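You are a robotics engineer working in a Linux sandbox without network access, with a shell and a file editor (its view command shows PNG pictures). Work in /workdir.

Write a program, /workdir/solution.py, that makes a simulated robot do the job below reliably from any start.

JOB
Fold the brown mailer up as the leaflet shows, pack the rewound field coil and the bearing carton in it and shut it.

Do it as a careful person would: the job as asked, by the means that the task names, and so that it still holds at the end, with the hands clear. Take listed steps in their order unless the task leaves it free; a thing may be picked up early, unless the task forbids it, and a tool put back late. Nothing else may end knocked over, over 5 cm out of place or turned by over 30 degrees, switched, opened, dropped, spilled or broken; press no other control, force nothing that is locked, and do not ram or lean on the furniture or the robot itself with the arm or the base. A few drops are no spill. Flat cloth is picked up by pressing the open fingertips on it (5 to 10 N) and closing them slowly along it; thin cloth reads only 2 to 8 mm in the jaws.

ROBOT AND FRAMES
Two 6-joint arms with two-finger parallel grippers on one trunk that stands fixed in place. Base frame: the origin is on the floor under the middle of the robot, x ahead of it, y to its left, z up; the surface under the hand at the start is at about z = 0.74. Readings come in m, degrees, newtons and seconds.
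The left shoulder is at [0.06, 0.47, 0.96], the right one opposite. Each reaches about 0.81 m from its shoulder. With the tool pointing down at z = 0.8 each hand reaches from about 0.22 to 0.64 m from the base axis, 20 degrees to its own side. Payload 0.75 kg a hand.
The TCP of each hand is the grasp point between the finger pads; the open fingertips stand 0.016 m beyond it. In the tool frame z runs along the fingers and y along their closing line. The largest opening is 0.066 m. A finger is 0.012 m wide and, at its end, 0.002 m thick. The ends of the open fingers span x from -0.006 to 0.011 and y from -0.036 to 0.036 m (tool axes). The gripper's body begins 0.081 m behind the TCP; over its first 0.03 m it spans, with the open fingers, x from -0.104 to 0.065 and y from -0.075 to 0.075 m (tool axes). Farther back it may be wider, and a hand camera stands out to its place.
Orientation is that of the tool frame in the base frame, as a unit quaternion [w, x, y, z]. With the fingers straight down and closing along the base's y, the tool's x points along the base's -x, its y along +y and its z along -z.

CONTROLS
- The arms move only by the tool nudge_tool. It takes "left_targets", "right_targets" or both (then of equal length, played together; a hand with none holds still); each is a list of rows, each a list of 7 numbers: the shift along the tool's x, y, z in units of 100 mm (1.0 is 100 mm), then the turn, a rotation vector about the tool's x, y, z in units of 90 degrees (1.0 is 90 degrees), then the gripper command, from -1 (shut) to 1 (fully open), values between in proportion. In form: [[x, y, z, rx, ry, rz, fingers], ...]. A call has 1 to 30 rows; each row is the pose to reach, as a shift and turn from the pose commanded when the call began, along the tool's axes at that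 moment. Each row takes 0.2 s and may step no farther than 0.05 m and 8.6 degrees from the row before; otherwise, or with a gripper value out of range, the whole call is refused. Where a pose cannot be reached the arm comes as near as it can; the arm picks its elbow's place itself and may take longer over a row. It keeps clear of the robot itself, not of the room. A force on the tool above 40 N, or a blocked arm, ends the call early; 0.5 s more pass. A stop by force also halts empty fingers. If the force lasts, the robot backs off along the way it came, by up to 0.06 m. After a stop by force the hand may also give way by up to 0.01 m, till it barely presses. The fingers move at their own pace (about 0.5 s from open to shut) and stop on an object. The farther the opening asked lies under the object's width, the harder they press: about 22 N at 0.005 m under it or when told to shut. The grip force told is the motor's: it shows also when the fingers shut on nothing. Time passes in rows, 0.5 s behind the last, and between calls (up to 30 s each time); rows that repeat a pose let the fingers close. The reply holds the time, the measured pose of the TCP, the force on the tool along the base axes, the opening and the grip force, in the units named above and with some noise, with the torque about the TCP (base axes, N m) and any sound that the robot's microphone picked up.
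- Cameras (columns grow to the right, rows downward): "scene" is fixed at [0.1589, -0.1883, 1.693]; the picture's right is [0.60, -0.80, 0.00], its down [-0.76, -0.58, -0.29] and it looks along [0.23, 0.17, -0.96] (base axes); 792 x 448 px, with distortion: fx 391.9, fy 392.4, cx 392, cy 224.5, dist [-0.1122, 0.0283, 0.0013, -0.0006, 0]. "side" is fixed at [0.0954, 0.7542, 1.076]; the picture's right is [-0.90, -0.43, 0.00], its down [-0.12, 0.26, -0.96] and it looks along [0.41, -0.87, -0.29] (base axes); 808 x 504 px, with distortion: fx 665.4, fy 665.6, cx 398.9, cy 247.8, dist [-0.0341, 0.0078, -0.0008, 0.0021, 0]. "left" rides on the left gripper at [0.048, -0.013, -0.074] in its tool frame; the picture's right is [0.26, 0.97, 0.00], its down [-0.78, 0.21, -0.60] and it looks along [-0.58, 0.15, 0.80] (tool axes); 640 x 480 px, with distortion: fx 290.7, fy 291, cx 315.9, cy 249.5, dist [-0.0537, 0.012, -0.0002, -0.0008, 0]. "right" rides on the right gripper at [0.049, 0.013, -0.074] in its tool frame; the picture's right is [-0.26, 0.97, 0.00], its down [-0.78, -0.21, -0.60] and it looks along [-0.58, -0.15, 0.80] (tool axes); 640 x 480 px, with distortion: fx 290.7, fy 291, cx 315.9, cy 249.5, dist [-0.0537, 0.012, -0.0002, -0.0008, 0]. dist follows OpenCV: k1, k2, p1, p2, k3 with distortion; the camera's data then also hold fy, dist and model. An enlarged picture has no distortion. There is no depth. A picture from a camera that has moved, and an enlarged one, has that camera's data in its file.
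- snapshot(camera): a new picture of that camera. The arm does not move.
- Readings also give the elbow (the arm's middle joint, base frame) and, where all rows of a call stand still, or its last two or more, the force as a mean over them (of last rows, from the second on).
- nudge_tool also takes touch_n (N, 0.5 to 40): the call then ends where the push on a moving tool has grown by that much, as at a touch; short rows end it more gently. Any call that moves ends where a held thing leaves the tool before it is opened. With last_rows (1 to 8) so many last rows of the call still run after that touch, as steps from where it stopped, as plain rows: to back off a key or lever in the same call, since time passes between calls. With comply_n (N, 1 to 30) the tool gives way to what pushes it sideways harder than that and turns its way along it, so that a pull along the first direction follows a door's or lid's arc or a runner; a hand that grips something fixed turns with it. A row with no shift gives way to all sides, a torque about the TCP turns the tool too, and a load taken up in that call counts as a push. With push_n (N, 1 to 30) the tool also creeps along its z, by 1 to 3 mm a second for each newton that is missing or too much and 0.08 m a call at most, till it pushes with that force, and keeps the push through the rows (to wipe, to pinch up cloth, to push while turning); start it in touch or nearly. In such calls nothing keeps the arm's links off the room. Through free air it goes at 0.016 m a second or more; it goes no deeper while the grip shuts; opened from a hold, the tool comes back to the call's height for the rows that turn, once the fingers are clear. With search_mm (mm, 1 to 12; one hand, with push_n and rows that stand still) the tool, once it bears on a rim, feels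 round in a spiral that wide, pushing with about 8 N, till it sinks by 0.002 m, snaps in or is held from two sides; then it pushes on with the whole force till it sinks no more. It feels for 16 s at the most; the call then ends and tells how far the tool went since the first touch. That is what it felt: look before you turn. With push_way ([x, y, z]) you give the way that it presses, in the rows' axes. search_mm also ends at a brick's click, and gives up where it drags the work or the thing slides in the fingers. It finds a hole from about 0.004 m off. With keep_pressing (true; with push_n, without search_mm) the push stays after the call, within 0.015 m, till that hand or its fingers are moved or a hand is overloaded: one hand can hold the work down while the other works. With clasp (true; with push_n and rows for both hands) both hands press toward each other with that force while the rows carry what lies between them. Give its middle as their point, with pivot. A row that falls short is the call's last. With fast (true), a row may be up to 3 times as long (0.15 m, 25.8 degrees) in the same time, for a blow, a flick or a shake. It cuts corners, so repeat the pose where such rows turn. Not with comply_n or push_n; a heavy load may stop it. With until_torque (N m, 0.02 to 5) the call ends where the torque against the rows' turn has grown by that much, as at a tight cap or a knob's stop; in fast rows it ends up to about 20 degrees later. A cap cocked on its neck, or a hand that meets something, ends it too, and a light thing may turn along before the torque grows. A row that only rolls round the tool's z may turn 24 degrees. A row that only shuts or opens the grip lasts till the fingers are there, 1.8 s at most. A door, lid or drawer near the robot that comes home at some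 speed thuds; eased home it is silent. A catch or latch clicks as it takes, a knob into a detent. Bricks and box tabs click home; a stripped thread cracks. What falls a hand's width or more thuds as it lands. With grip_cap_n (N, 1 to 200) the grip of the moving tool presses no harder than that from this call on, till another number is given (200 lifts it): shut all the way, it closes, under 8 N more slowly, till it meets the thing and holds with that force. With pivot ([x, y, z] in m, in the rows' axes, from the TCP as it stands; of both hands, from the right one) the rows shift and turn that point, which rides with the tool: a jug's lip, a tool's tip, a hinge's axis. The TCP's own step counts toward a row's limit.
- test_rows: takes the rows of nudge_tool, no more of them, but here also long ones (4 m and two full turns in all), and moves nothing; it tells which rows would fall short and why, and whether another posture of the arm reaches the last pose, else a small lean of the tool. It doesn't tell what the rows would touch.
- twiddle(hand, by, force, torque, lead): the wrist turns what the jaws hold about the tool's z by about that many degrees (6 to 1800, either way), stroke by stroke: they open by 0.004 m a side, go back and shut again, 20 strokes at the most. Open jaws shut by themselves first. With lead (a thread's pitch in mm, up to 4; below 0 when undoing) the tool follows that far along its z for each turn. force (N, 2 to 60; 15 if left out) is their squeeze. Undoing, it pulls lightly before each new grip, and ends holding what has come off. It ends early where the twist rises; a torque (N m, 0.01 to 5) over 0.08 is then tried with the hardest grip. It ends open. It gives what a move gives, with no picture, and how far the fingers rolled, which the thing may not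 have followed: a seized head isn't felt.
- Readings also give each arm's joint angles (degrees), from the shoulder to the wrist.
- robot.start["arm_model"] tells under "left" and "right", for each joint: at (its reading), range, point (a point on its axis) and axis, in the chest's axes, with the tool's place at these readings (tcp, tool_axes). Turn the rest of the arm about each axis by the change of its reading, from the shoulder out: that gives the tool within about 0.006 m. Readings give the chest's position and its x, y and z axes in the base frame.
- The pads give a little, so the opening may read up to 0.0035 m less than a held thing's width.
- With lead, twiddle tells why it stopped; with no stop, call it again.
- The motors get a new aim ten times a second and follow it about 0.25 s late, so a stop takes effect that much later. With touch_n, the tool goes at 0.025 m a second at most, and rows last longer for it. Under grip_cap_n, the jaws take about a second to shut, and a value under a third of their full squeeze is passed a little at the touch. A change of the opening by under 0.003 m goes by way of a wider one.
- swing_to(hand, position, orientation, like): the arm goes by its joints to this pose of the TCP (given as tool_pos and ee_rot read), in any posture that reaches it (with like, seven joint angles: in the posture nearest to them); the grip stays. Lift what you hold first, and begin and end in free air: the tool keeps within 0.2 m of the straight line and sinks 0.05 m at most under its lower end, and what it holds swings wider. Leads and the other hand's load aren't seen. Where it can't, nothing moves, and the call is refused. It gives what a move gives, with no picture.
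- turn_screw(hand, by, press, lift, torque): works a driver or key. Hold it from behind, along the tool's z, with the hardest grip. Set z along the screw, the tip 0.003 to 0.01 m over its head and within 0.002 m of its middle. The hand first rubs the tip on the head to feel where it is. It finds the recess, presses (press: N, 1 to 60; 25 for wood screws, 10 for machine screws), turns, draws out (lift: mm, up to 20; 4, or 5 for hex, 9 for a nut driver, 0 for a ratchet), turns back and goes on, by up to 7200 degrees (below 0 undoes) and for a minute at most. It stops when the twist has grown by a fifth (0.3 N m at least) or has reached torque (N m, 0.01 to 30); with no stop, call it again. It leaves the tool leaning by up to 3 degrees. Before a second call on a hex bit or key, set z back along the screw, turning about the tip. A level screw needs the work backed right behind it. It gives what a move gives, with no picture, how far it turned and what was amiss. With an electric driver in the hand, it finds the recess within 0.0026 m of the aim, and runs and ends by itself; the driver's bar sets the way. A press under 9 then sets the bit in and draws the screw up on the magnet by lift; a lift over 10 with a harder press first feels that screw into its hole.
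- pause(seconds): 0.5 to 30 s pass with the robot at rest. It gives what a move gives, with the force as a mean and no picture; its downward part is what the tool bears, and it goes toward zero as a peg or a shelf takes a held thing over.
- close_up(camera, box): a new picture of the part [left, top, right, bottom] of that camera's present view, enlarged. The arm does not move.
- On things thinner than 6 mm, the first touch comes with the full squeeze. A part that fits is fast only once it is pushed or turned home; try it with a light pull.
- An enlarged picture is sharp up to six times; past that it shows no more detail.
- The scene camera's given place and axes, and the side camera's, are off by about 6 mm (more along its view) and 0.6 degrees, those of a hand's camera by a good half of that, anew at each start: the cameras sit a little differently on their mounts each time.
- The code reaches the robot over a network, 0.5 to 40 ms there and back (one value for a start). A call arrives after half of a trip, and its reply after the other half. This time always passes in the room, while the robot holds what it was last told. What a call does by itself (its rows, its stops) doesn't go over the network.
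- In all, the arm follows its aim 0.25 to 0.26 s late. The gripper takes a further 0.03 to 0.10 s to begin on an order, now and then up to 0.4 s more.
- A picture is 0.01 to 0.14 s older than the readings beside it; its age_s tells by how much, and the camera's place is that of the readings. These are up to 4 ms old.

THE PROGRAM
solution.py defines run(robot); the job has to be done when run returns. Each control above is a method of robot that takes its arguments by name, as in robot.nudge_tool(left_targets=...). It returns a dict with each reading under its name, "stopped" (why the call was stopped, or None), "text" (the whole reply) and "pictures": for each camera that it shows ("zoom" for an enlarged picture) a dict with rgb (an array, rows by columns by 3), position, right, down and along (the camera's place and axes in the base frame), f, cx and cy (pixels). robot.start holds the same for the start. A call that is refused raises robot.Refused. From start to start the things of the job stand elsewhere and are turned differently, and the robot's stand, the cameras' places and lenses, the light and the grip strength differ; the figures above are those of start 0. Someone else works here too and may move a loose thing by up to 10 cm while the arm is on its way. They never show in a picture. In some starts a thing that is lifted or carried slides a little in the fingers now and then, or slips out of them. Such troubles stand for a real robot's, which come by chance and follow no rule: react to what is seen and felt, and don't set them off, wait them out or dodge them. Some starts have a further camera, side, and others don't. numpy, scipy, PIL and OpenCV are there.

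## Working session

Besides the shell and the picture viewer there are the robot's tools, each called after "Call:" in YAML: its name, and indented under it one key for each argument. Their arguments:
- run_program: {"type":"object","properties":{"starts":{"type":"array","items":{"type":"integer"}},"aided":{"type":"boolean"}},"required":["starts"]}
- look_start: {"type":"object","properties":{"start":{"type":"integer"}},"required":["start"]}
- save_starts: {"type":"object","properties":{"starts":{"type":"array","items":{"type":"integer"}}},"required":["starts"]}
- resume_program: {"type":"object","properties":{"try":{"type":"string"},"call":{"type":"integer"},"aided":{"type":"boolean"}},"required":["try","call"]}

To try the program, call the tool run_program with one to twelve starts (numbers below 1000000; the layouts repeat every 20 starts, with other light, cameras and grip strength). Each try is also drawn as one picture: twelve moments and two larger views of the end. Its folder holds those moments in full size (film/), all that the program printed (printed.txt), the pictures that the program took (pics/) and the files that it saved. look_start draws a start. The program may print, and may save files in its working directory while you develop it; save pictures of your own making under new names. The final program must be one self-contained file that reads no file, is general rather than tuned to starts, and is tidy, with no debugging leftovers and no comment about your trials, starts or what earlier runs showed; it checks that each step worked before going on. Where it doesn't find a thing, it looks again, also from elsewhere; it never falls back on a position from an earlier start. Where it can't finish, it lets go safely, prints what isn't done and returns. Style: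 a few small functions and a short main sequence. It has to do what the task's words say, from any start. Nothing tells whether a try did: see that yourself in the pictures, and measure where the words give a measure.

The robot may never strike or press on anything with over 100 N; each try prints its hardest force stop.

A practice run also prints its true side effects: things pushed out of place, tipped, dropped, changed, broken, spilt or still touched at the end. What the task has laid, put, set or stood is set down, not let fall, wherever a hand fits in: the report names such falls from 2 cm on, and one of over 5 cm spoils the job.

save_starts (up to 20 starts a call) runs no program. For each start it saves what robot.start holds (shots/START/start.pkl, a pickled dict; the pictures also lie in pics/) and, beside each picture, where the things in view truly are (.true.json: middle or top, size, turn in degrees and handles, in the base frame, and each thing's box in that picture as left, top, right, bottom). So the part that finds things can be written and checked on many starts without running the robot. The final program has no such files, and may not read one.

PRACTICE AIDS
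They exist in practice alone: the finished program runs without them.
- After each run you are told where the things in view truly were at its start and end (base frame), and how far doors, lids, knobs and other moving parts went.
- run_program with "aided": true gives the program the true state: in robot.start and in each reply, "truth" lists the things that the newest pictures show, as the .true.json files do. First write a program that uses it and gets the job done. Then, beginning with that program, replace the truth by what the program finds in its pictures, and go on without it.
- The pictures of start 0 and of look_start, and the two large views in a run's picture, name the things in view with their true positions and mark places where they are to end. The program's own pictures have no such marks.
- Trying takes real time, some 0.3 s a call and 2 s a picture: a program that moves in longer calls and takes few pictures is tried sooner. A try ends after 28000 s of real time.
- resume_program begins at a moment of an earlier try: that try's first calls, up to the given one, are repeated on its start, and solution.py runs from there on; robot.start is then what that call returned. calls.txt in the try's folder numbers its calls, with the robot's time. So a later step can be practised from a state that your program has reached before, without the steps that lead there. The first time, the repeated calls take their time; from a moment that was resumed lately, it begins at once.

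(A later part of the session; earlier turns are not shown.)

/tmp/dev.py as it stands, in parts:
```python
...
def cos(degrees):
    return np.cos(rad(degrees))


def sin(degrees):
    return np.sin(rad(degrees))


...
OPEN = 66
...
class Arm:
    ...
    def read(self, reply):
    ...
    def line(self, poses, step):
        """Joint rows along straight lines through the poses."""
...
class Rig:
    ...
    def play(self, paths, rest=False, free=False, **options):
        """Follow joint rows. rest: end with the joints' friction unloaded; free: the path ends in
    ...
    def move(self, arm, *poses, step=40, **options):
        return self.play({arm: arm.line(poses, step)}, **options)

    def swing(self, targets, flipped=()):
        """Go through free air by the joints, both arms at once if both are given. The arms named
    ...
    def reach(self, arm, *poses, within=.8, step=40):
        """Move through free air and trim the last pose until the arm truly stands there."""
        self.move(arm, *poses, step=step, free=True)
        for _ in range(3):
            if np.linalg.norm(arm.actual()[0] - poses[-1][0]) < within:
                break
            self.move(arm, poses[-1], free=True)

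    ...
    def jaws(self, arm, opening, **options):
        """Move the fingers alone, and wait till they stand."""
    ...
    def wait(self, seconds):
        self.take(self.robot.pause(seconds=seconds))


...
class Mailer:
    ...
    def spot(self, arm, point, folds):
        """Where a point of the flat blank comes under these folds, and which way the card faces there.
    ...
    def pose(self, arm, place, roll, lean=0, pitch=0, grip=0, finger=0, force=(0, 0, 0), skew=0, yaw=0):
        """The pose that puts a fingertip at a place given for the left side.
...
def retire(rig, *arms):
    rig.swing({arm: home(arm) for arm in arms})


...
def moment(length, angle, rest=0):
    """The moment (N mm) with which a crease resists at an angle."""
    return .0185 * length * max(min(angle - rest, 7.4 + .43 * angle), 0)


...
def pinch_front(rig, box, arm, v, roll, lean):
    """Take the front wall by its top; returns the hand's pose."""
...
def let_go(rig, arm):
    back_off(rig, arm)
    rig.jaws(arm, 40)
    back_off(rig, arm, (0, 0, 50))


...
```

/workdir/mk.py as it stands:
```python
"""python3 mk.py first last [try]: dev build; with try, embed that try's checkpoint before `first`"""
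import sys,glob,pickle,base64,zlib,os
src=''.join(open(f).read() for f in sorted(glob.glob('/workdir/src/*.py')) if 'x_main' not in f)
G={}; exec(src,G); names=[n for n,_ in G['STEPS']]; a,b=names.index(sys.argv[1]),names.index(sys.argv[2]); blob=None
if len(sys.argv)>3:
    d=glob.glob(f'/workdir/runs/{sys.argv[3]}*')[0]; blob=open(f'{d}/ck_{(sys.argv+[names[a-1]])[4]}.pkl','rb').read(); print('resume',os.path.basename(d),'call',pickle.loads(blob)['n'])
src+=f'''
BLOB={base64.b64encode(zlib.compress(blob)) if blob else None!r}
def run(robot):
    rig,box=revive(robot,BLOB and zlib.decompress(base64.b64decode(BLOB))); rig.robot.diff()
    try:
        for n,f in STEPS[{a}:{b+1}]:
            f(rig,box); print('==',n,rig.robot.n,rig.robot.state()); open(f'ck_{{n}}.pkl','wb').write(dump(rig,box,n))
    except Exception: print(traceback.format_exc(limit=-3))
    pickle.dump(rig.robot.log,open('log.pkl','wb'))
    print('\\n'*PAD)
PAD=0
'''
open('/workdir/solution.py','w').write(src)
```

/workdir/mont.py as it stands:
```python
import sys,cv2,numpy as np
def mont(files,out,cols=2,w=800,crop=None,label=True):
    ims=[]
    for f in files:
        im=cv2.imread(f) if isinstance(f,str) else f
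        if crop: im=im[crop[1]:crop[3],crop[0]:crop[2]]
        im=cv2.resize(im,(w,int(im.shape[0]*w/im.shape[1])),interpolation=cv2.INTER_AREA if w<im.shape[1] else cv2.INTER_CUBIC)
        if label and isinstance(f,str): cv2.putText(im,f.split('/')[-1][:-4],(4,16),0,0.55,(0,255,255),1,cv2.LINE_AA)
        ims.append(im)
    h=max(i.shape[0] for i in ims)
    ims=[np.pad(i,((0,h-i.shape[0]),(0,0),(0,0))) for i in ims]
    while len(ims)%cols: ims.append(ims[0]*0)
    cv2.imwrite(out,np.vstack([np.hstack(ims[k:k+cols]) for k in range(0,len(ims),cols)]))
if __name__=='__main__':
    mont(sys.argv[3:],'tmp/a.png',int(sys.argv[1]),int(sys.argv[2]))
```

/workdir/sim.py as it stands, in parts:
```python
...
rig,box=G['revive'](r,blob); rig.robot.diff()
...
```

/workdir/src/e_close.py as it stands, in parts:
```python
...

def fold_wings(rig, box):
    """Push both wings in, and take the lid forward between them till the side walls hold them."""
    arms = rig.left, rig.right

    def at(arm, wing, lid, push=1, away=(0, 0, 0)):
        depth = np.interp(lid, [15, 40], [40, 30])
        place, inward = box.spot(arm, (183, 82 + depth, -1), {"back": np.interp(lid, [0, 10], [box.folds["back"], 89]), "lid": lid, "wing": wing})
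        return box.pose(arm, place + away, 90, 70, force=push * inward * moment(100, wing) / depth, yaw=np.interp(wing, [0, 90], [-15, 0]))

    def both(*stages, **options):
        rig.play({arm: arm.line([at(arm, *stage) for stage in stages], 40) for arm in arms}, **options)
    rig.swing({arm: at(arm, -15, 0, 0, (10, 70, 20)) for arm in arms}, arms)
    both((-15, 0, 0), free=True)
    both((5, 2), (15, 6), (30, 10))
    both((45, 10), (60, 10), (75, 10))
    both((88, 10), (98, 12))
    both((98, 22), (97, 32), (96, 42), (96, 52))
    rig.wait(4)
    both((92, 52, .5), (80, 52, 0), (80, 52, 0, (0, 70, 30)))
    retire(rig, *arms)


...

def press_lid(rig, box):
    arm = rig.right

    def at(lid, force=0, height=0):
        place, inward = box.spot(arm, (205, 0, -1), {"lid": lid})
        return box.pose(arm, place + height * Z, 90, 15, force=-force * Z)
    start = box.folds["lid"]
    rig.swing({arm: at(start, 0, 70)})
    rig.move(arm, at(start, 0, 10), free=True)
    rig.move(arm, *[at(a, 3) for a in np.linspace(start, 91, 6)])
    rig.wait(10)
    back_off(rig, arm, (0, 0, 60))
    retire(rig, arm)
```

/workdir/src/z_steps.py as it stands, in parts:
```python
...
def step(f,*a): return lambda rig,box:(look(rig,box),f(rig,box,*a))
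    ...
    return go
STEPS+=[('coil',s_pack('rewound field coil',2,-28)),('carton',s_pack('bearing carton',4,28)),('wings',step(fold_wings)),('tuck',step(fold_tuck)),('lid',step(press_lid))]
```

```bash
cd /workdir && python3 - <<'E'
s=open('src/e_close.py').read()
i=s.index('def fold_wings'); j=s.index('def press_lid')
s=s[:i]+'''def crease_tuck(rig, box):
    """Take the tuck by its edge and bend it, only so far that it will still press on the front wall."""
    arm = rig.right

    def at(tuck, grip=0, away=(0, 0, 0)):
        place, _ = box.spot(arm, (260, 62, 1.5), {"tuck": tuck})
        return box.pose(arm, place + away, 180, 90, box.folds["back"] + box.folds["lid"] + tuck, grip)
    start = box.folds["tuck"]
    rig.swing({arm: at(start, 50, (0, 110, 0))}, [arm])
    rig.reach(arm, at(start, 50, (0, 40, 0)), at(start, 50), within=2.5)
    rig.jaws(arm, 0)
    for part in np.array_split(np.linspace(start, 118, 16), 4):
        rig.move(arm, *map(at, part))
    rig.move(arm, *map(at, np.linspace(110, 60, 8)))
    rig.jaws(arm, 40)
    rig.move(arm, at(60, 40, (0, 110, 0)))
    retire(rig, arm)


def fold_wings(rig, box):
    """Push both wings in by their edges, and take the lid forward between them till the side walls hold them."""
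    arms = rig.left, rig.right

    def at(arm, wing, lid, push=1, away=(0, 0, 0)):
        folds = {"back": np.interp(lid, [0, 10], [box.folds["back"], 89]), "lid": lid}
        edge, inward = box.spot(arm, (181, 136, -1), folds | {"wing": wing})
        _, face = box.spot(arm, (181, 136, -1), folds | {"wing": max(wing, 45)})
        along = np.cross(face, [-sin(folds["back"] + lid - 90), 0, cos(folds["back"] + lid - 90)])
        place = edge - along * np.interp(lid, [15, 40], [15, 22])
        return box.pose(arm, place + away, 90, 70, force=push * inward * moment(100, wing) / 40, yaw=np.interp(wing, [45, 90], [22, 10]))

    def both(*stages, **options):
        rig.play({arm: arm.line([at(arm, *stage) for stage in stages], 40) for arm in arms}, **options)
    rig.swing({arm: at(arm, 0, 0, 0, (25, 70, 20)) for arm in arms}, arms)
    both((0, 0, 0, (22, 30, 0)), (0, 0, 0, (15, 0, 0)), free=True)
    both((0, 0), (5, 6), (12, 12))
    both((22, 14), (32, 13))
    both((45, 11), (60, 10), (75, 10))
    both((88, 10), (98, 12))
    both((98, 22), (97, 32), (96, 42), (96, 52))
    rig.wait(4)
    both((92, 52, .5), (80, 52, 0), (80, 52, 0, (0, 70, 30)))
    retire(rig, *arms)


def fold_tuck(rig, box):
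    """Swing the tuck in behind the front wall, with the other hand as a stop behind the mailer."""
    left, right, start, lid = rig.left, rig.right, box.folds["tuck"], box.folds["lid"]

    def stop(away=(0, 0, 0)):
        return box.pose(left, np.add((63, 0, 35), away), 180, 20, -20, OPEN)

    def at(tuck, lid, push=1, away=(0, 0, 0)):
        place, inward = box.spot(right, (272, 0, -1), {"back": 88, "lid": lid, "tuck": tuck})
        return box.pose(right, place + away, 90, 32, force=push * inward * moment(155, tuck, start - 8) / 44, yaw=70)
    rig.swing({left: stop((25, 40, 110)), right: at(start - 20, lid, 0, (0, 20, 50))})
    rig.move(left, stop((15, 0, 0)), stop(), free=True)
    rig.move(right, at(start - 20, lid, 0), free=True)
    for part in np.array_split(np.linspace(0, 1, 10), 3):
        rig.move(right, *[at(start + (112 - start) * t, lid + (50 - lid) * t) for t in part])
    rig.move(right, at(112, 57), at(111, 64))
    rig.move(right, at(110, 68))
    rig.move(right, at(110, 68, 0, (-8, 0, 6)), at(110, 68, 0, (-20, 0, 70)))
    rig.move(left, stop((15, 0, 0)), stop((25, 40, 110)))
    retire(rig, left, right)


'''+s[j:]
open('src/e_close.py','w').write(s)
s=open('src/z_steps.py').read()
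s=s.replace("('wings',step","('crease',step(crease_tuck)),('wings',step")
open('src/z_steps.py','w').write(s)
E
python3 sim.py crease lid film=3 "views=((250,20),)" | cut -c1-250
```

```text
32 t66 R24 tip(74,-172,204.5) e(-0.3,0.2,0.3) op50.0 | 
33 t67 R4 tip(74,-62,204.7) e(-0.0,0.0,0.5) op50.0 | L=-1
34 t68 R2 tip(74,-61,204.7) e(-0.3,0.6,0.5) op2.4 | L=0 at=(352,35,0,h-5,t0)
35 t69 R2 tip(74,-61,204.8) e(-0.9,1.2,0.6) op2.4 | L=1 T=-1 at=(352,36,0,h-4,t0)
36 t71 R7 tip(59,-61,203.6) e(-2.7,1.2,0.9) op2.3 | L=3 T=20 rw=-3 at=(355,35,1,h-4,t0)
37 t73 R8 tip(48,-62,194.6) e(0.1,-0.0,1.3) op2.4 | L=6 T=48 rw=-7 at=(364,33,0,h-4,t0)
38 t75 R8 tip(37,-61,177.7) e(-3.6,1.3,0.1) op2.3 | L=13 T=73 rw=-5 at=(373,34,0,h-4,t0)
39 t77 R8 tip(36,-60,157.2) e(-6.1,1.8,-3.3) op2.2 | L=23 T=93 rw=0 at=(391,33,2,h-3,t1)
40 t80 R9 tip(49,-63,190.3) e(2.4,-1.2,-0.6) op2.4 | B=88 L=14 T=42 at=(393,30,0,h-5,t0)
41 t80 R2 tip(48,-63,190.9) e(2.3,-1.2,-0.1) op40.0 | L=8 rw=1
42 t82 R3 tip(46,-172,191.2) e(0.1,-0.1,0.2) op40.0 | B=86 L=7 T=43
43 t86 R19 tip(21,-267,145.0) e(0.5,-0.2,0.3) op66.0 | 
== crease 25s q4>2 F=88 B=86 L=7 T=43 lfe=90 lbe=90 lo=90 lt=89 li=90 rfe=90 rbe=90 rw=1 ro=90 rt=89 ri=90 at=(393,30,0,h-5,t0) 
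    R wing / R-cube 2.7; R-f-1 / tuck 18.9; R-f1 / tuck 20.2
44 t91 L22 tip(103,195,144.7) e(-0.2,-0.2,-0.1) op-1.0 R22 tip(103,-195,144.9) e(-0.2,0.2,0.2) op-1.0 | 
45 t92 L4 tip(93,124,129.2) e(-0.7,-1.7,4.3) op-1.0 R4 tip(93,-125,125.2) e(-0.0,0.2,0.4) op-1.0 | 
46 t93 L3 tip(47,126,121.5) e(-0.5,1.4,-3.6) op-1.1 R3 tip(48,-126,123.8) e(-0.1,-1.0,-1.3) op-1.0 | B=90 L=13 lw=9 rw=8 at=(392,30,1,h-5,t0)
47 t94 L2 tip(28,120,117.3) e(-1.5,1.2,-3.9) op-1.1 R2 tip(28,-119,119.6) e(-1.2,-0.6,-1.7) op-1.1 | B=91 L=12 lw=31 rw=30 at=(392,30,0,h-5,t0)
48 t95 L3 tip(11,96,116.7) e(-0.7,1.7,-2.6) op-1.1 R3 tip(11,-95,119.0) e(-0.2,-0.4,-0.4) op-1.1 | B=90 L=9 lw=73 rw=75 at=(391,30,0,h-5,t0)
49 t96 L2 tip(12,82,116.8) e(3.7,3.2,-0.6) op-1.1 R2 tip(12,-81,119.2) e(4.6,-1.7,1.7) op-1.0 | B=88 L=10 lw=95 rw=97 at=(392,30,0,h-5,t0)
50 t97 L4 tip(-10,81,78.9) e(0.2,0.0,0.6) op-1.0 R4 tip(-11,-80,80.5) e(-0.1,1.0,2.2) op-1.1 | B=86 L=47 lw=97 rw=98 at=(391,30,0,h-5,t0)
51 t101 | 
52 t103 L4 tip(-10,161,107.3) e(-0.0,0.5,-1.8) op-1.0 R4 tip(-10,-160,109.0) e(0.0,0.0,-0.1) op-1.0 | B=87 L=49 lw=88 lo=89 rw=88 ro=89 at=(391,31,0,h-5,t0)
53 t107 L20 tip(-63,238,143.6) e(-0.3,0.1,-1.1) op66.0 R20 tip(-20,-266,144.8) e(0.4,-0.4,0.1) op66.0 | 
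== wings 21s q4>0 F=88 B=87 L=49 T=43 lfe=90 lbe=90 lw=88 lo=89 lt=89 li=90 rfe=90 rbe=90 rw=88 ro=89 rt=89 ri=90 at=(391,31,0,h-5,t0) 
    R wing / R-f1 2.7; L wing / L-f-1 2.7; R wing / R-f-1 0.8; L wing / L-f1 0.4
54 t111 L17 tip(80,44,142.1) e(-1.0,0.2,-1.3) op66.0 R17 tip(-62,-20,205.6) e(-0.6,0.4,0.2) op-1.0 | 
{}Traceback (most recent call last):
  File "/tmp/dev.py", line 737, in fold_tuck
    rig.move(left, stop((15, 0, 0)), stop(), free=True)
    ~~~~~~~~^^^^^^^^^^^^^^^^^^^^^^^^^^^^^^^^^^^^^^^^^^^
  File "/tmp/dev.py", line 241, in move
    return self.play({arm: arm.line(poses, step)}, **options)
                           ~~~~~~~~^^^^^^^^^^^^^
  File "/tmp/dev.py", line 175, in line
    q = self.joints((p0 + (p - p0) * t, R0 @ turn(w * t)), q)
  File "/tmp/dev.py", line 159, in joints
    raise Trouble(f"a place is out of the {self.name} arm's reach")
Trouble: a place is out of the left arm's reach
```

View /workdir/tmp/a.png

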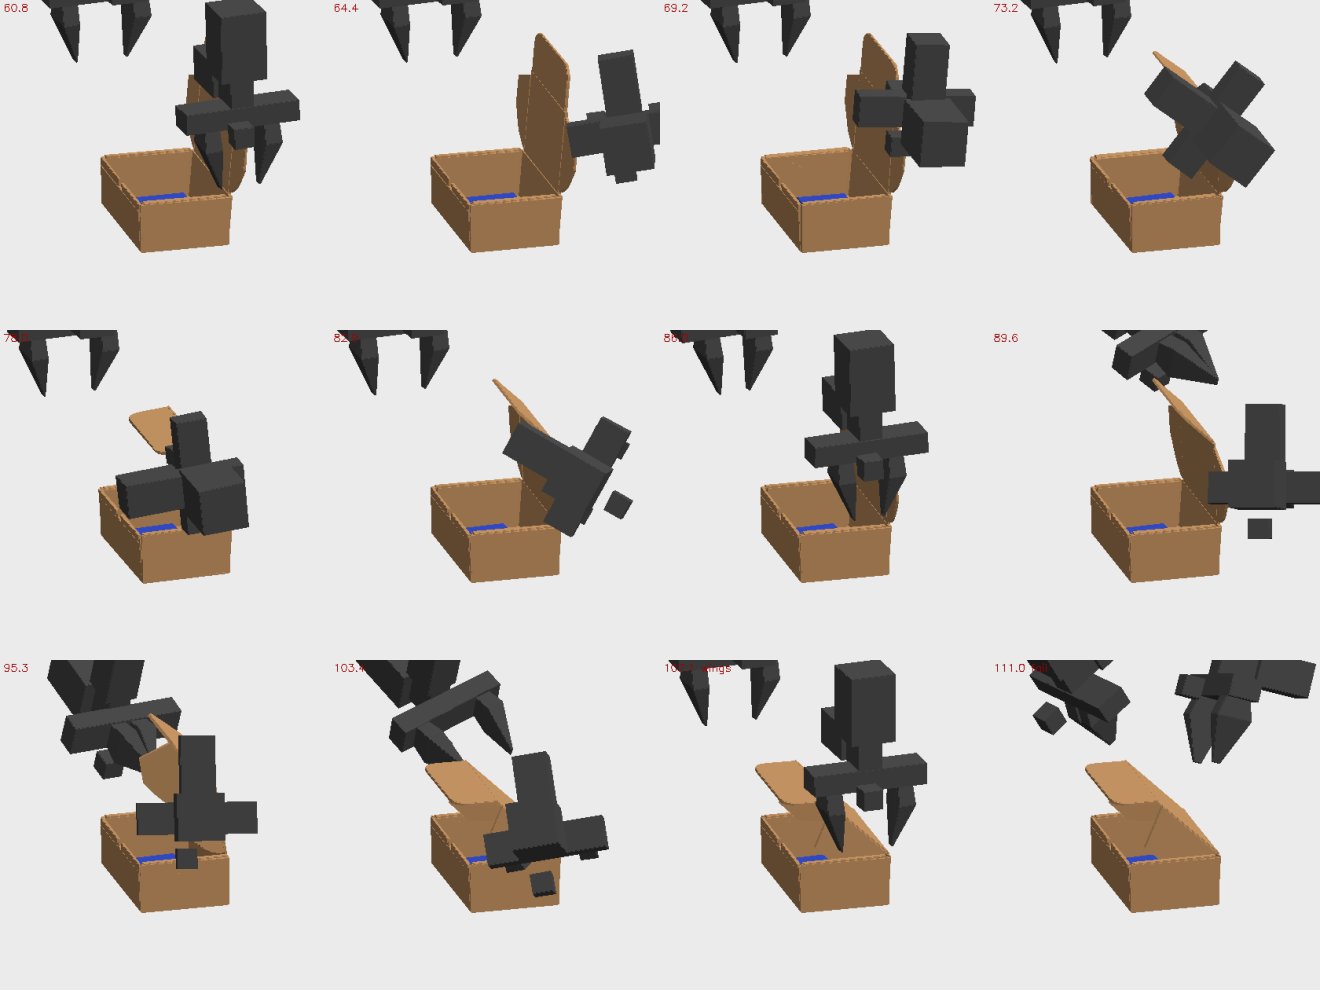

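```bash
cd /workdir && python3 - <<'E'
s=open('src/e_close.py').read()
s=s.replace("(260, 62, 1.5)","(260, 66, 1.5)")
s=s.replace("""    start = box.folds["tuck"]
    rig.swing""","""    start = box.folds["tuck"]
    pinch_front(rig, box, rig.left, 58, 270, 30)
    rig.swing""")
s=s.replace("""    rig.move(arm, at(60, 40, (0, 110, 0)))
    retire(rig, arm)""","""    rig.move(arm, at(60, 40, (0, 110, 0)))
    let_go(rig, rig.left)
    retire(rig, rig.left, arm)""")
s=s.replace("np.add((63, 0, 35), away), 180, 20, -20, OPEN)","np.add((63, 0, 35), away), 180, 28, -20, 50)")
open('src/e_close.py','w').write(s)
E
python3 sim.py crease lid film=3 "views=((250,20),)" "rng=(-45,None)" | cut -c1-250
```

```text
32 t66 L26 tip(-57,58,106.2) e(-0.4,-0.5,0.2) op50.0 | 
33 t67 L3 tip(-57,58,51.1) e(-0.0,0.1,0.1) op50.0 | 
34 t68 L2 tip(-58,57,51.1) e(-1.2,-1.0,0.1) op2.7 | F=90 at=(351,34,1,h-4,t0)
35 t69 L2 tip(-60,55,51.3) e(-3.2,-2.9,0.3) op2.7 | F=89 at=(349,32,1,h-4,t0)
36 t74 R24 tip(74,-176,204.5) e(-0.3,0.2,0.3) op50.0 | F=91 ri=91 at=(341,27,1,h-5,t1)
37 t76 R4 tip(76,-67,204.3) e(1.7,-1.3,0.1) op50.0 | L=1 rw=1 at=(343,28,1,h-4,t1)
38 t77 R2 tip(76,-67,204.2) e(1.7,-0.8,-0.0) op2.4 | L=-4 T=4 rw=4 at=(344,29,1,h-4,t0)
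39 t78 R2 tip(77,-67,204.3) e(2.1,-0.7,0.1) op2.4 | rw=3 at=(345,29,1,h-4,t0)
40 t80 R7 tip(60,-65,204.6) e(-1.9,1.1,1.9) op2.3 | F=88 L=1 T=22 rw=-6 at=(351,29,1,h-3,t0)
41 t82 R8 tip(44,-63,195.9) e(-3.7,2.6,2.6) op2.3 | F=87 L=4 T=51 rw=-10 at=(355,31,1,h-3,t0)
42 t84 R8 tip(33,-62,178.9) e(-7.7,4.2,1.2) op2.3 | L=6 T=80 rw=-8 at=(356,33,0,h-3,t0)
43 t86 R8 tip(32,-61,160.0) e(-10.8,4.9,-0.7) op2.2 | L=8 T=109 rw=0 at=(357,34,0,h-2,t0)
44 t88 R9 tip(40,-61,193.2) e(-6.0,5.0,2.1) op2.4 | L=5 T=55 rw=9 at=(357,34,0,h-3,t0)
45 t89 R2 tip(47,-66,192.9) e(1.0,0.2,1.8) op40.0 | F=88 L=0 rw=-1 at=(357,35,0,h-3,t0)
46 t90 R3 tip(46,-176,191.2) e(-0.0,0.1,0.2) op40.0 | F=91 at=(357,38,0,h-4,t0)
47 t91 L1 tip(-56,59,50.8) e(0.4,1.1,-0.2) op2.7 | F=89 L=-1 at=(355,36,1,h-3,t0)
48 t92 L2 tip(-57,58,51.0) e(-0.6,-0.1,0.1) op40.0 | F=88 at=(355,36,0,h-3,t0)
49 t93 L3 tip(-57,58,100.9) e(-0.1,0.1,-0.1) op40.0 | 
50 t99 L29 tip(-21,237,144.7) e(0.0,0.1,0.0) op66.0 R29 tip(20,-267,144.9) e(0.2,0.0,0.2) op66.0 | 
== crease 38s q4>2 F=88 B=85 L=-1 T=55 lfe=90 lbe=90 lo=90 lt=89 li=90 rfe=90 rbe=90 rw=-1 ro=90 rt=89 ri=91 at=(355,36,0,h-3,t0) 
    front / L-f1 14.6; front l / L-f1 10.3; front / L-f-1 19.5; front l / L-f-1 9.3; R wing / R-cube 4.8; R-f1 / tuck 19.8; R-f-1 / tuck 19.2
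51 t104 L21 tip(105,195,144.5) e(-0.2,-0.2,0.1) op-1.0 R21 tip(105,-195,144.5) e(-0.3,0.4,0.1) op-1.0 | 
52 t105 L4 tip(95,125,124.5) e(-0.6,-0.9,0.1) op-1.0 R4 tip(95,-125,124.9) e(-0.3,0.5,0.4) op-1.0 | 
53 t106 L3 tip(47,126,123.8) e(-0.2,1.3,-1.3) op-1.1 R3 tip(48,-126,124.0) e(0.4,-1.3,-1.2) op-1.1 | B=89 L=11 lw=13 rw=12 at=(354,36,0,h-3,t0)
54 t107 L2 tip(28,119,120.1) e(-1.5,0.3,-1.2) op-1.1 R2 tip(27,-119,120.1) e(-1.7,-0.1,-1.2) op-1.1 | lw=33 rw=33
55 t108 L3 tip(11,95,118.9) e(-0.4,0.5,-0.5) op-1.1 R3 tip(11,-95,118.4) e(-0.7,-0.4,-1.0) op-1.1 | L=9 lw=75 rw=76 at=(354,35,0,h-4,t0)
56 t109 L2 tip(11,81,119.0) e(3.5,1.6,1.5) op-1.0 R2 tip(12,-80,118.5) e(3.8,-1.4,1.0) op-1.0 | B=88 L=10 lw=96 rw=98
57 t110 L4 tip(-11,80,79.6) e(-1.0,-1.2,1.3) op-1.0 R4 tip(-11,-80,80.2) e(-1.0,1.3,1.9) op-1.1 | B=86 L=47 lw=97 rw=99
58 t114 | B=87
59 t116 L4 tip(-10,160,108.9) e(0.0,0.1,-0.2) op-1.0 R4 tip(-10,-160,108.9) e(-0.1,0.2,-0.1) op-1.0 | B=86 L=50 lw=88 lo=89 rw=88 ro=89 at=(354,36,0,h-4,t0)
60 t120 L19 tip(-17,236,144.7) e(-0.1,-0.1,0.0) op66.0 R19 tip(10,-268,144.8) e(0.3,-0.3,0.1) op66.0 | 
== wings 21s q4>0 F=88 B=86 L=50 T=55 lfe=90 lbe=90 lw=88 lo=89 lt=89 li=90 rfe=90 rbe=90 rw=88 ro=89 rt=89 ri=91 at=(354,36,0,h-4,t0) 
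    L wing / L-f-1 2.6; R wing / R-f1 2.7; R wing / R-f-1 1.2; L wing / L-f1 0.6
61 t124 L16 tip(88,40,144.9) e(-0.2,-0.0,-0.1) op50.0 R16 tip(-66,-20,196.0) e(-0.9,0.4,0.3) op-1.0 | 
62 t125 L5 tip(68,2,38.1) e(5.2,1.8,3.0) op49.9 | B=89 L=46 at=(352,36,0,h-3,t0)
63 t126 R3 tip(-64,-0,146.1) e(0.9,-0.2,0.4) op-1.0 | 
64 t128 R4 tip(-59,1,118.8) e(1.2,1.0,1.9) op-1.1 | T=78
65 t129 R3 tip(-51,1,107.7) e(0.9,0.6,2.2) op-1.1 | L=47 T=98 at=(352,36,0,h-2,t0)
66 t130 R3 tip(-40,2,101.7) e(-0.5,2.0,4.1) op-1.0 | T=116 at=(352,37,0,h-3,t0)
67 t131 R2 tip(-43,2,78.1) e(1.8,2.0,5.1) op-1.1 | L=61 T=120 lt=90 li=91 rt=90 at=(353,37,0,h-2,t0)
68 t131 R1 tip(-45,2,70.3) e(0.9,2.1,4.5) op-1.1 | L=66 T=118 li=90 at=(353,38,0,h-2,t0)
69 t132 R3 tip(-66,0,136.0) e(0.2,0.1,0.3) op-1.0 | F=85 L=67 T=98 ri=90 at=(353,37,0,h-2,t0)
70 t134 L5 tip(88,41,143.4) e(0.3,1.0,-1.6) op50.0 | 
71 t138 L15 tip(-19,236,144.2) e(-0.8,-0.2,-0.5) op66.0 R15 tip(13,-268,144.6) e(0.1,-0.2,-0.1) op66.0 | 
== tuck 18s q4>46 F=85 B=89 L=67 T=98 lfe=90 lbe=90 lw=88 lo=89 lt=90 li=90 rfe=90 rbe=90 rw=88 ro=89 rt=90 ri=90 at=(353,37,0,h-2,t0) 
    back / L-f1 2.4; R-f-1 / tuck 5.0
72 t140 R8 tip(-21,1,171.9) e(-1.7,1.0,0.4) op-1.0 | 
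73 t141 R3 tip(-19,-0,111.8) e(0.5,-0.1,0.4) op-1.0 | 
74 t142 R6 tip(-26,-2,67.1) e(1.6,-1.5,-0.3) op-1.0 | B=88 L=92 T=86
75 t152 | L=93 at=(353,38,0,h-2,t0)
76 t154 R4 tip(-27,-0,127.6) e(1.0,-0.4,0.2) op-1.0 | 
77 t156 R8 tip(6,-270,144.5) e(0.2,-0.5,-0.2) op66.0 | 
== lid 18s q4>53 F=85 B=88 L=93 T=86 lfe=90 lbe=90 lw=88 lo=89 lt=90 li=90 rfe=90 rbe=90 rw=88 ro=89 rt=90 ri=90 at=(353,38,0,h-2,t0) 
    lid / R-f1 5.3; lid / R-f-1 1.6
```

View /workdir/tmp/a.png

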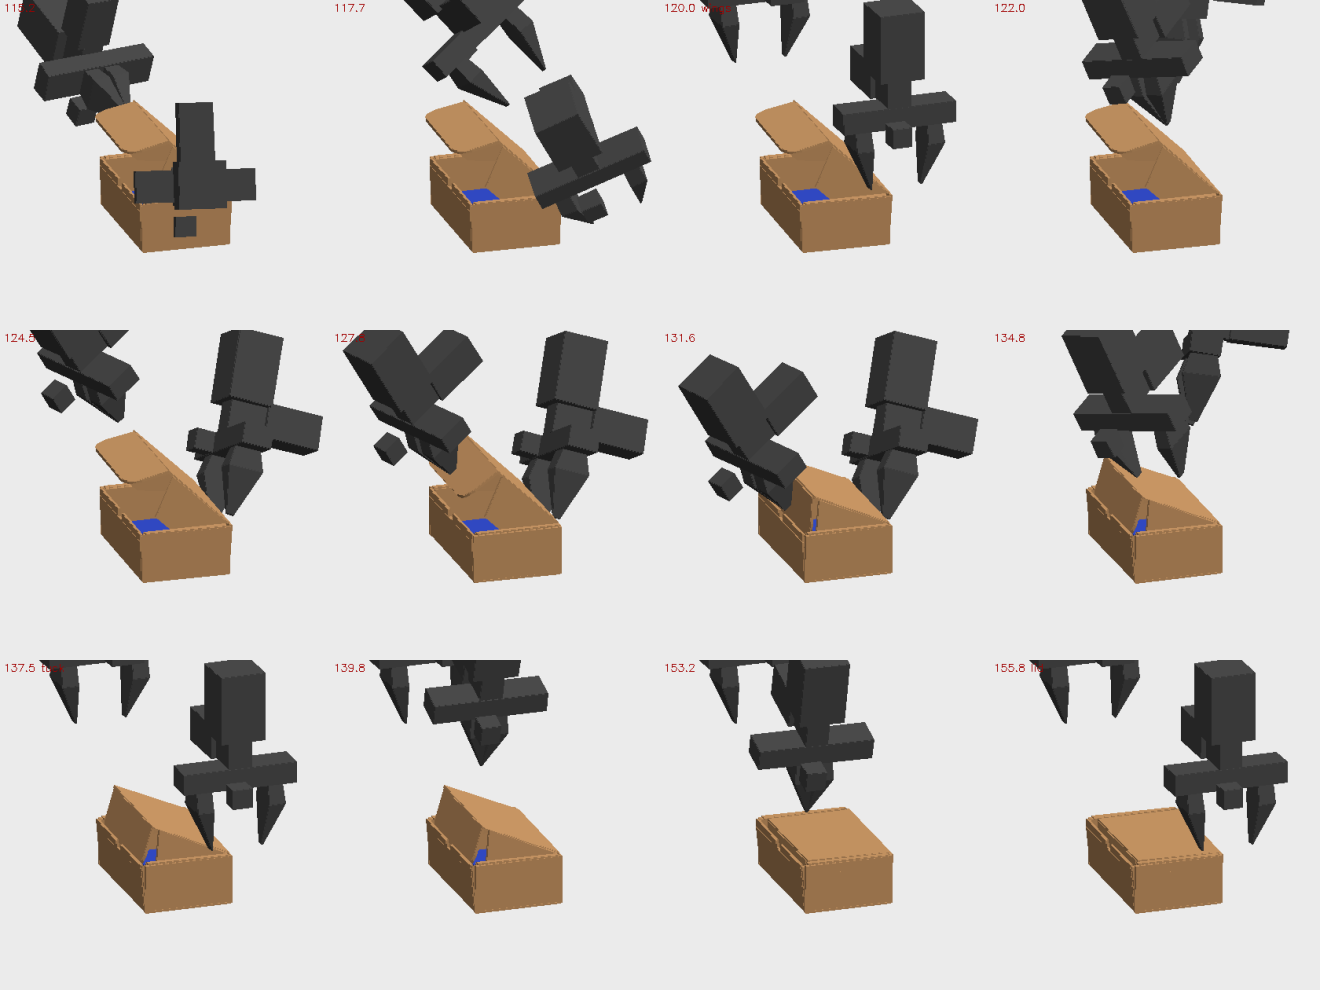

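```bash
cd /workdir && sed -i 's/box.folds\["back"\] + box.folds\["lid"\] + tuck, grip)/box.folds["back"] + box.folds["lid"] + tuck, grip, skew=20)/' src/e_close.py && sed -i 's/np.add((63, 0, 35), away)/np.add((66, 0, 35), away)/' src/e_close.py && python3 sim.py crease crease v=0 | cut -c1-300 && python3 mk.py coil lid 036 sideR
```

```text
== crease 38s q4>3 F=89 B=85 L=-1 T=55 lfe=90 lbe=90 lo=90 lt=89 li=90 rfe=90 rbe=90 ro=90 rt=89 ri=91 at=(351,35,0,h-5,t0) 
    front / L-f1 15.5; front l / L-f1 9.7; front / L-f-1 18.9; front l / L-f-1 9.2; R-f1 / tuck 22.8; R-f-1 / tuck 29.0
resume 036_start0 call 241
```

Call:
resume_program:
  try: "036_start0"
  call: 241
  aided: true

```text
start 0: the program ran to its end; ended at 595 s after 82 calls; force stops 1, the hardest at 40 N; side effects: pk mailer front is still touched; pk mailer lid is still touched; picture: runs/037_start0/film.png
truly, at the start (base frame, m): brown mailer middle [0.349, 0.038, 0.741], turned -70.0 degrees; rewound field coil middle [0.471, -0.202, 0.748], turned -18.0 degrees; brown mailer inside top [0.353, 0.039, 0.743], turned -70.0 degrees; bearing carton middle [0.356, -0.248, 0.748], turned -115.0 degrees; brown mailer right inner wall middle [0.417, -0.144, 0.741], turned to 0.0 degrees (shut 90.0, open 0.0); brown mailer right wall top middle [0.405, -0.112, 0.741], turned to 0.0 degrees (shut 90.0, open 0.0); brown mailer right front ear middle [0.308, -0.1, 0.741], turned to -0.0 degrees (shut 90.0, open 0.0); brown mailer right outer wall middle [0.393, -0.08, 0.741], turned to -0.0 degrees (shut 90.0, open 0.0); brown mailer left outer wall middle [0.306, 0.155, 0.741], turned to -0.0 degrees (shut 90.0, open 0.0); brown mailer left back ear middle [0.391, 0.176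, 0.741], turned to 0.0 degrees (shut 90.0, open 0.0); brown mailer left wall top middle [0.294, 0.188, 0.741], turned to 0.0 degrees (shut 90.0, open 0.0); brown mailer back wall middle [0.432, 0.068, 0.741], turned to -0.0 degrees (shut 90.0, open 0.0); brown mailer left front ear middle [0.228, 0.115, 0.741], turned to -0.0 degrees (shut 90.0, open 0.0); brown mailer front wall middle [0.267, 0.007, 0.741], turned to 0.0 degrees (shut 90.0, open 0.0); brown mailer left inner wall middle [0.282, 0.22, 0.741], turned to 0.0 degrees (shut 90.0, open 0.0); brown mailer right back ear middle [0.47, -0.04, 0.741], turned to 0.0 degrees (shut 90.0, open 0.0)
truly, at the end (base frame, m): brown mailer middle [0.235, 0.055, 0.742], turned -88.0 degrees; rewound field coil middle [0.25, 0.09, 0.752], turned -1.0 degrees; brown mailer inside top [0.239, 0.055, 0.743], turned -88.0 degrees; bearing carton middle [0.248, 0.027, 0.752], turned 1.0 degrees; brown mailer back wall middle [0.292, 0.056, 0.773], turned to 89.3 degrees (shut 90.0, open 0.0); brown mailer front wall middle [0.178, 0.053, 0.773], turned to 89.2 degrees (shut 90.0, open 0.0); brown mailer lid middle [0.286, 0.056, 0.859], turned to 7.9 degrees (shut 90.0, open 0.0); brown mailer right wall top middle [0.238, -0.036, 0.805], turned to 89.2 degrees (shut 90.0, open 0.0); brown mailer right inner wall middle [0.238, -0.032, 0.774], turned to 90.2 degrees (shut 90.0, open 0.0); brown mailer left back ear middle [0.265, 0.146, 0.772], turned to 89.5 degrees (shut 90.0, open 0.0); brown mailer right outer wall middle [0.238, -0.039, 0.773], turned to 89.6 degrees (shut 90.0, open 0.0); brown mailer left wall top middle [0.233, 0.145, 0.805], turned to 83.0 degrees (shut 90.0, open 0.0); brown mailer left front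 ear middle [0.201, 0.144, 0.772], turned to 89.5 degrees (shut 90.0, open 0.0); brown mailer left inner wall middle [0.233, 0.141, 0.774], turned to 96.3 degrees (shut 90.0, open 0.0); brown mailer tuck flap middle [0.253, 0.055, 0.925], turned to 58.0 degrees (shut 90.0, open 0.0); brown mailer left outer wall middle [0.233, 0.148, 0.773], turned to 89.6 degrees (shut 90.0, open 0.0)
truly, parts that move: brown mailer right inner wall turns from 90 (shut) to 0 (open) degrees: 0 at the start, 0 to 109.9 on the way, 90.2 at the end; brown mailer right wall top turns from 90 (shut) to 0 (open) degrees: 0 at the start, 0 to 91.9 on the way, 89.2 at the end; brown mailer right front ear turns from 90 (shut) to 0 (open) degrees: -0 at the start, -0 to -0 on the way, -0 at the end; brown mailer right outer wall turns from 90 (shut) to 0 (open) degrees: -0 at the start, -0 to 90.4 on the way, 89.6 at the end; brown mailer left outer wall turns from 90 (shut) to 0 (open) degrees: -0 at the start, -0 to 89.6 on the way, 89.6 at the end; brown mailer left back ear turns from 90 (shut) to 0 (open) degrees: 0 at the start, 0 to 89.5 on the way, 89.5 at the end; brown mailer left wall top turns from 90 (shut) to 0 (open) degrees: 0 at the start, 0 to 83.3 on the way, 83 at the end; brown mailer back wall turns from 90 (shut) to 0 (open) degrees: -0 at the start, -0 to 89.3 on the way, 89.3 at the end

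304 t566 L4 tip(94,126,124.4) e(-1.5,0.9,0.0) op0.2 R4 tip(95,-124,125.2) e(-0.8,0.9,0.9) op0.0 | 
305 t567 L3 tip(48,128,123.2) e(0.8,3.1,-1.9) op0.2 R3 tip(48,-128,123.1) e(0.8,-3.0,-2.0) op0.0 | L=3 lw=4 rw=2 at=(320,38,1,h3,t0)
306 t568 L2 tip(38,127,123.1) e(8.2,8.5,1.8) op0.2 R2 tip(38,-127,123.2) e(8.7,-8.6,1.9) op0.0 | L=4 lw=12 rw=11 at=(318,37,0,h3,t0)
307 t569 L3 tip(8,91,118.7) e(-3.4,-3.1,-0.7) op0.2 R3 tip(7,-92,120.4) e(-4.3,2.6,1.0) op0.0 | B=88 rw=12 at=(280,62,0,h10,t0)
308 t570 L2 tip(7,76,118.5) e(-0.1,-2.8,1.1) op0.2 R2 tip(5,-74,119.8) e(-2.6,4.8,2.3) op0.0 | lw=14 rw=11 at=(272,55,0,h5,t0)
STOP 309 stopped in row 4 (left hand): the force on the tool passed its limit at 40 N (the readings are from after the stop); the commanded pose is now the measured one []
309 t572 L4 tip(8,77,113.6) e(17.3,-4.0,34.2) op0.2 R4 tip(-15,-76,78.1) e(-4.5,5.3,-0.1) op0.0 | B=89 L=2 T=57 rw=8 at=(249,57,0,h-4,t0)
310 t576 | 
311 t578 L4 tip(-6,156,113.3) e(3.3,-3.6,4.1) op0.2 R4 tip(-3,-157,119.8) e(6.2,2.5,10.4) op0.0 | lw=11 at=(242,55,0,h0,t0)
312 t582 L20 tip(11,230,149.9) e(-1.2,-2.5,5.2) op65.9 R20 tip(-6,-270,155.1) e(2.5,1.8,10.4) op65.6 | 
== wings 312 L=2 lbe=90 lw=11 lo=90 lt=83 li=96 rw=8 at=(242,55,0,h0,t0)
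inferred {'front': 90, 'back': 89, 'right outer': 61}
315 t586 L16 tip(92,42,144.9) e(1.3,1.9,0.0) op49.8 R16 tip(75,-20,266.5) e(-2.2,0.0,3.1) op0.0 | 
316 t588 L5 tip(71,0,37.7) e(4.9,0.2,2.7) op49.8 | L=7 at=(235,54,0,h2,t0)
317 t589 R3 tip(78,1,216.5) e(1.2,0.5,3.2) op0.0 | at=(235,55,1,h2,t0)
318 t590 R4 tip(-12,1,193.5) e(-7.4,0.7,-4.0) op0.0 | L=8 T=68 at=(235,55,0,h2,t0)
319 t591 R3 tip(-37,-2,142.8) e(4.5,-1.9,-4.3) op0.0 | T=58 at=(235,55,1,h2,t0)
320 t592 R3 tip(-11,-7,99.3) e(28.0,-7.1,1.6) op0.0 | 
321 t593 R2 tip(-14,-7,77.4) e(30.6,-6.2,4.3) op0.0 | 
322 t594 R1 tip(-16,-7,69.4) e(29.6,-6.8,3.5) op0.0 | 
STOP 323 None ['right hand out of reach, approached as far as the arm can']
323 t595 R3 tip(-34,-7,70.3) e(32.7,-6.6,-65.5) op0.0 | 
Traceback (most recent call last):
  File "solution.py", line 241, in move
    return self.play({arm: arm.line(poses, step)}, **options)
           ~~~~~~~~~^^^^^^^^^^^^^^^^^^^^^^^^^^^^^^^^^^^^^^^^^
  File "solution.py", line 235, in play
    done = self.send(plans, **options)
  File "solution.py", line 218, in send
    raise Trouble(f"a move fell short: {short[0]}")
<run_path>.Trouble: a move fell short: row 1 (row 1: the arm would meet the robot's body; short by 0.004 m and 0.0 degrees)
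```

```bash
cd /workdir && cut -c1-200 runs/037_start0/printed.txt | head -70
```

```text
inferred {'front': 90, 'back': 84, 'right outer': 61}
244 t471 R11 tip(117,-245,114.9) e(-1.3,-0.5,-0.0) op66.0 | rbe=90
245 t473 R4 tip(119,-243,26.2) e(0.0,0.8,-0.8) op66.0 | ro=90 rt=89
246 t474 R2 tip(118,-244,4.7) e(-0.8,0.1,-0.3) op66.0 | 
247 t475 R2 tip(118,-244,4.1) e(-0.9,0.1,-0.9) op45.5 | 
248 t476 R2 tip(118,-244,4.2) e(-0.8,0.0,-0.8) op45.5 | 
249 t478 R4 tip(116,-245,102.5) e(-2.1,-1.1,-2.4) op45.5 | 
250 t479 R4 tip(6,-190,107.4) e(-2.3,-0.1,-0.6) op45.5 | 
251 t481 R7 tip(5,28,98.5) e(-2.9,0.1,0.5) op45.5 | F=89 B=84 L=1
252 t482 R2 tip(7,27,98.3) e(-1.1,-0.8,0.3) op45.5 | 
253 t484 R7 tip(7,27,8.1) e(-1.2,-0.7,1.2) op45.5 | 
254 t485 R2 tip(8,28,7.3) e(0.4,0.2,0.3) op53.5 | 
255 t487 R10 tip(9,-92,137.8) e(1.0,0.3,-0.2) op53.5 | 
256 t491 R14 tip(-3,-272,145.4) e(-0.1,0.0,0.7) op65.3 | 
inferred {'front': 90, 'back': 84, 'right outer': 61}
rewound field coil [ 8. 27. 11.] 1.0
bearing carton [   3. -287.    8.] -115.0
== coil 258 lfe=90 lbe=90 lo=90 lt=83 li=96 at=(347,39,0,h1,t0)
inferred {'front': 90, 'back': 84, 'right outer': 61}
261 t492 R5 tip(2,-287,115.1) e(-0.4,-0.1,0.1) op65.3 | 
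262 t494 R4 tip(1,-287,28.0) e(-1.5,-0.1,1.0) op65.3 | 
263 t495 R2 tip(1,-288,26.9) e(-1.4,-0.2,-0.1) op65.3 | 
264 t496 R2 tip(3,-287,5.5) e(-0.3,0.2,0.5) op65.3 | 
265 t497 R2 tip(3,-286,5.1) e(0.6,1.0,0.1) op49.3 | 
266 t498 R2 tip(4,-286,5.1) e(0.7,1.0,0.1) op49.3 | 
267 t500 R4 tip(3,-288,103.2) e(-0.0,-0.7,-1.8) op49.3 | 
268 t504 R17 tip(9,-191,106.8) e(0.5,-0.9,-1.1) op49.3 | 
269 t505 R6 tip(9,-31,96.4) e(1.5,-2.9,-1.6) op49.3 | 
270 t506 R2 tip(10,-29,97.5) e(2.4,-1.4,-0.4) op49.3 | 
271 t507 R2 tip(10,-29,97.0) e(1.9,-1.0,-1.0) op49.3 | 
272 t508 R2 tip(9,-28,97.1) e(1.1,-0.4,-0.8) op49.3 | 
273 t510 R7 tip(8,-28,8.9) e(-0.4,0.3,1.9) op49.3 | 
274 t512 R2 tip(8,-28,8.9) e(0.2,-0.1,1.9) op57.2 | at=(347,39,0,h2,t0)
275 t514 R10 tip(9,-146,138.7) e(0.8,2.0,0.7) op57.1 | 
276 t518 R14 tip(-2,-271,146.1) e(0.7,0.3,1.4) op66.0 | 
inferred {'front': 90, 'back': 85, 'right outer': 61}
rewound field coil [ 9. 35. 11.] 0.0
bearing carton [  8. -27.  11.] 2.0
== carton 278 lfe=90 lbe=90 lo=90 lt=83 li=96 at=(347,39,0,h2,t0)
inferred {'front': 90, 'back': 85, 'right outer': 61}
281 t524 L26 tip(-56,58,105.3) e(0.1,0.2,-0.6) op49.8 | 
282 t525 L3 tip(-57,60,49.9) e(-0.1,1.9,-1.1) op49.8 | 
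283 t526 L2 tip(-56,59,50.0) e(0.5,1.3,-1.0) op2.5 | 
284 t527 L2 tip(-56,59,50.0) e(0.5,1.3,-1.0) op2.5 | 
285 t533 R25 tip(74,-175,203.9) e(0.2,0.6,-0.3) op50.0 | 
286 t534 R4 tip(72,-63,203.4) e(-2.5,3.2,-0.7) op50.0 | 
287 t535 R2 tip(73,-65,202.7) e(-1.1,1.3,-1.5) op50.0 | 
288 t536 R2 tip(73,-65,202.5) e(-1.5,0.8,-1.7) op2.0 | 
289 t537 R2 tip(73,-65,202.5) e(-1.6,0.8,-1.7) op2.0 | 
290 t539 R7 tip(59,-64,201.8) e(-2.2,2.2,-0.8) op2.3 | L=4 T=17 at=(348,40,0,h2,t0)
291 t541 R8 tip(44,-63,193.6) e(-3.8,2.5,0.7) op2.2 | T=48
292 t543 R8 tip(37,-64,178.4) e(-3.3,2.3,0.9) op2.3 | T=82
293 t546 R8 tip(40,-64,162.4) e(-2.4,2.5,1.8) op2.1 | L=3 T=114
294 t548 R9 tip(45,-64,189.9) e(-1.1,2.0,-0.9) op2.1 | L=2 T=59
295 t549 R2 tip(47,-66,191.7) e(1.3,0.3,0.8) op40.2 | L=1 T=58
296 t550 R3 tip(47,-176,191.5) e(1.2,-0.3,0.6) op40.2 | 
297 t551 L1 tip(-56,59,50.3) e(0.4,0.7,-0.7) op2.5 | at=(348,40,1,h2,t0)
298 t552 L2 tip(-56,57,51.4) e(0.4,-0.6,0.4) op39.5 | at=(348,39,0,h2,t0)
299 t553 L3 tip(-57,59,99.0) e(-0.0,1.4,-1.9) op39.5 | 
300 t560 L29 tip(9,234,143.5) e(-1.7,0.6,-1.3) op65.6 R29 tip(-5,-270,147.3) e(0.3,1.2,2.6) op65.9 | 
== crease 300 lfe=90 lbe=90 lo=90 lt=83 li=96 at=(348,39,0,h2,t0)
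inferred {'front': 90, 'back': 85, 'right outer': 61}
303 t564 L20 tip(105,194,145.0) e(-0.8,-1.2,0.7) op0.2 R20 tip(106,-195,143.9) e(-0.0,0.0,-0.4) op0.0 | 
304 t566 L4 tip(94,126,124.4) e(-1.5,0.9,0.0) op0.2 R4 tip(95,-124,125.2) e(-0.8,0.9,0.9) op0.0 | 
305 t567 L3 tip(48,128,123.2) e(0.8,3.1,-1.9) op0.2 R3 tip(48,-128,123.1) e(0.8,-3.0,-2.0) op0.0 | L=3 lw=4 rw=2 at=(320,38,1,h3,t0)
306 t568 L2 tip(38,127,123.1) e(8.2,8.5,1.8) op0.2 R2 tip(38,-127,123.2) e(8.7,-8.6,1.9) op0.0 | L=4 lw=12 rw=11 at=(318,37,0,h3,t0)
307 t569 L3 tip(8,91,118.7) e(-3.4,-3.1,-0.7) op0.2 R3 tip(7,-92,120.4) e(-4.3,2.6,1.0) op0.0 | B=88 rw=12 at=(280,62,0,h10,t0)
308 t570 L2 tip(7,76,118.5) e(-0.1,-2.8,1.1) op0.2 R2 tip(5,-74,119.8) e(-2.6,4.8,2.3) op0.0 | lw=14 rw=11 at=(272,55,0,h5,t0)
STOP 309 stopped in row 4 (left hand): the force on the tool passed its limit at 40 N (the readings are from after the stop); the commanded pose is now the measured one []
309 t572 L4 tip(8,77,113.6) e(17.3,-4.0,34.2) op0.2 R4 tip(-15,-76,78.1) e(-4.5,5.3,-0.1) op0.0 | B=89 L=2 T=57 rw=8 at=(249,57,0,h-4,t0)
```

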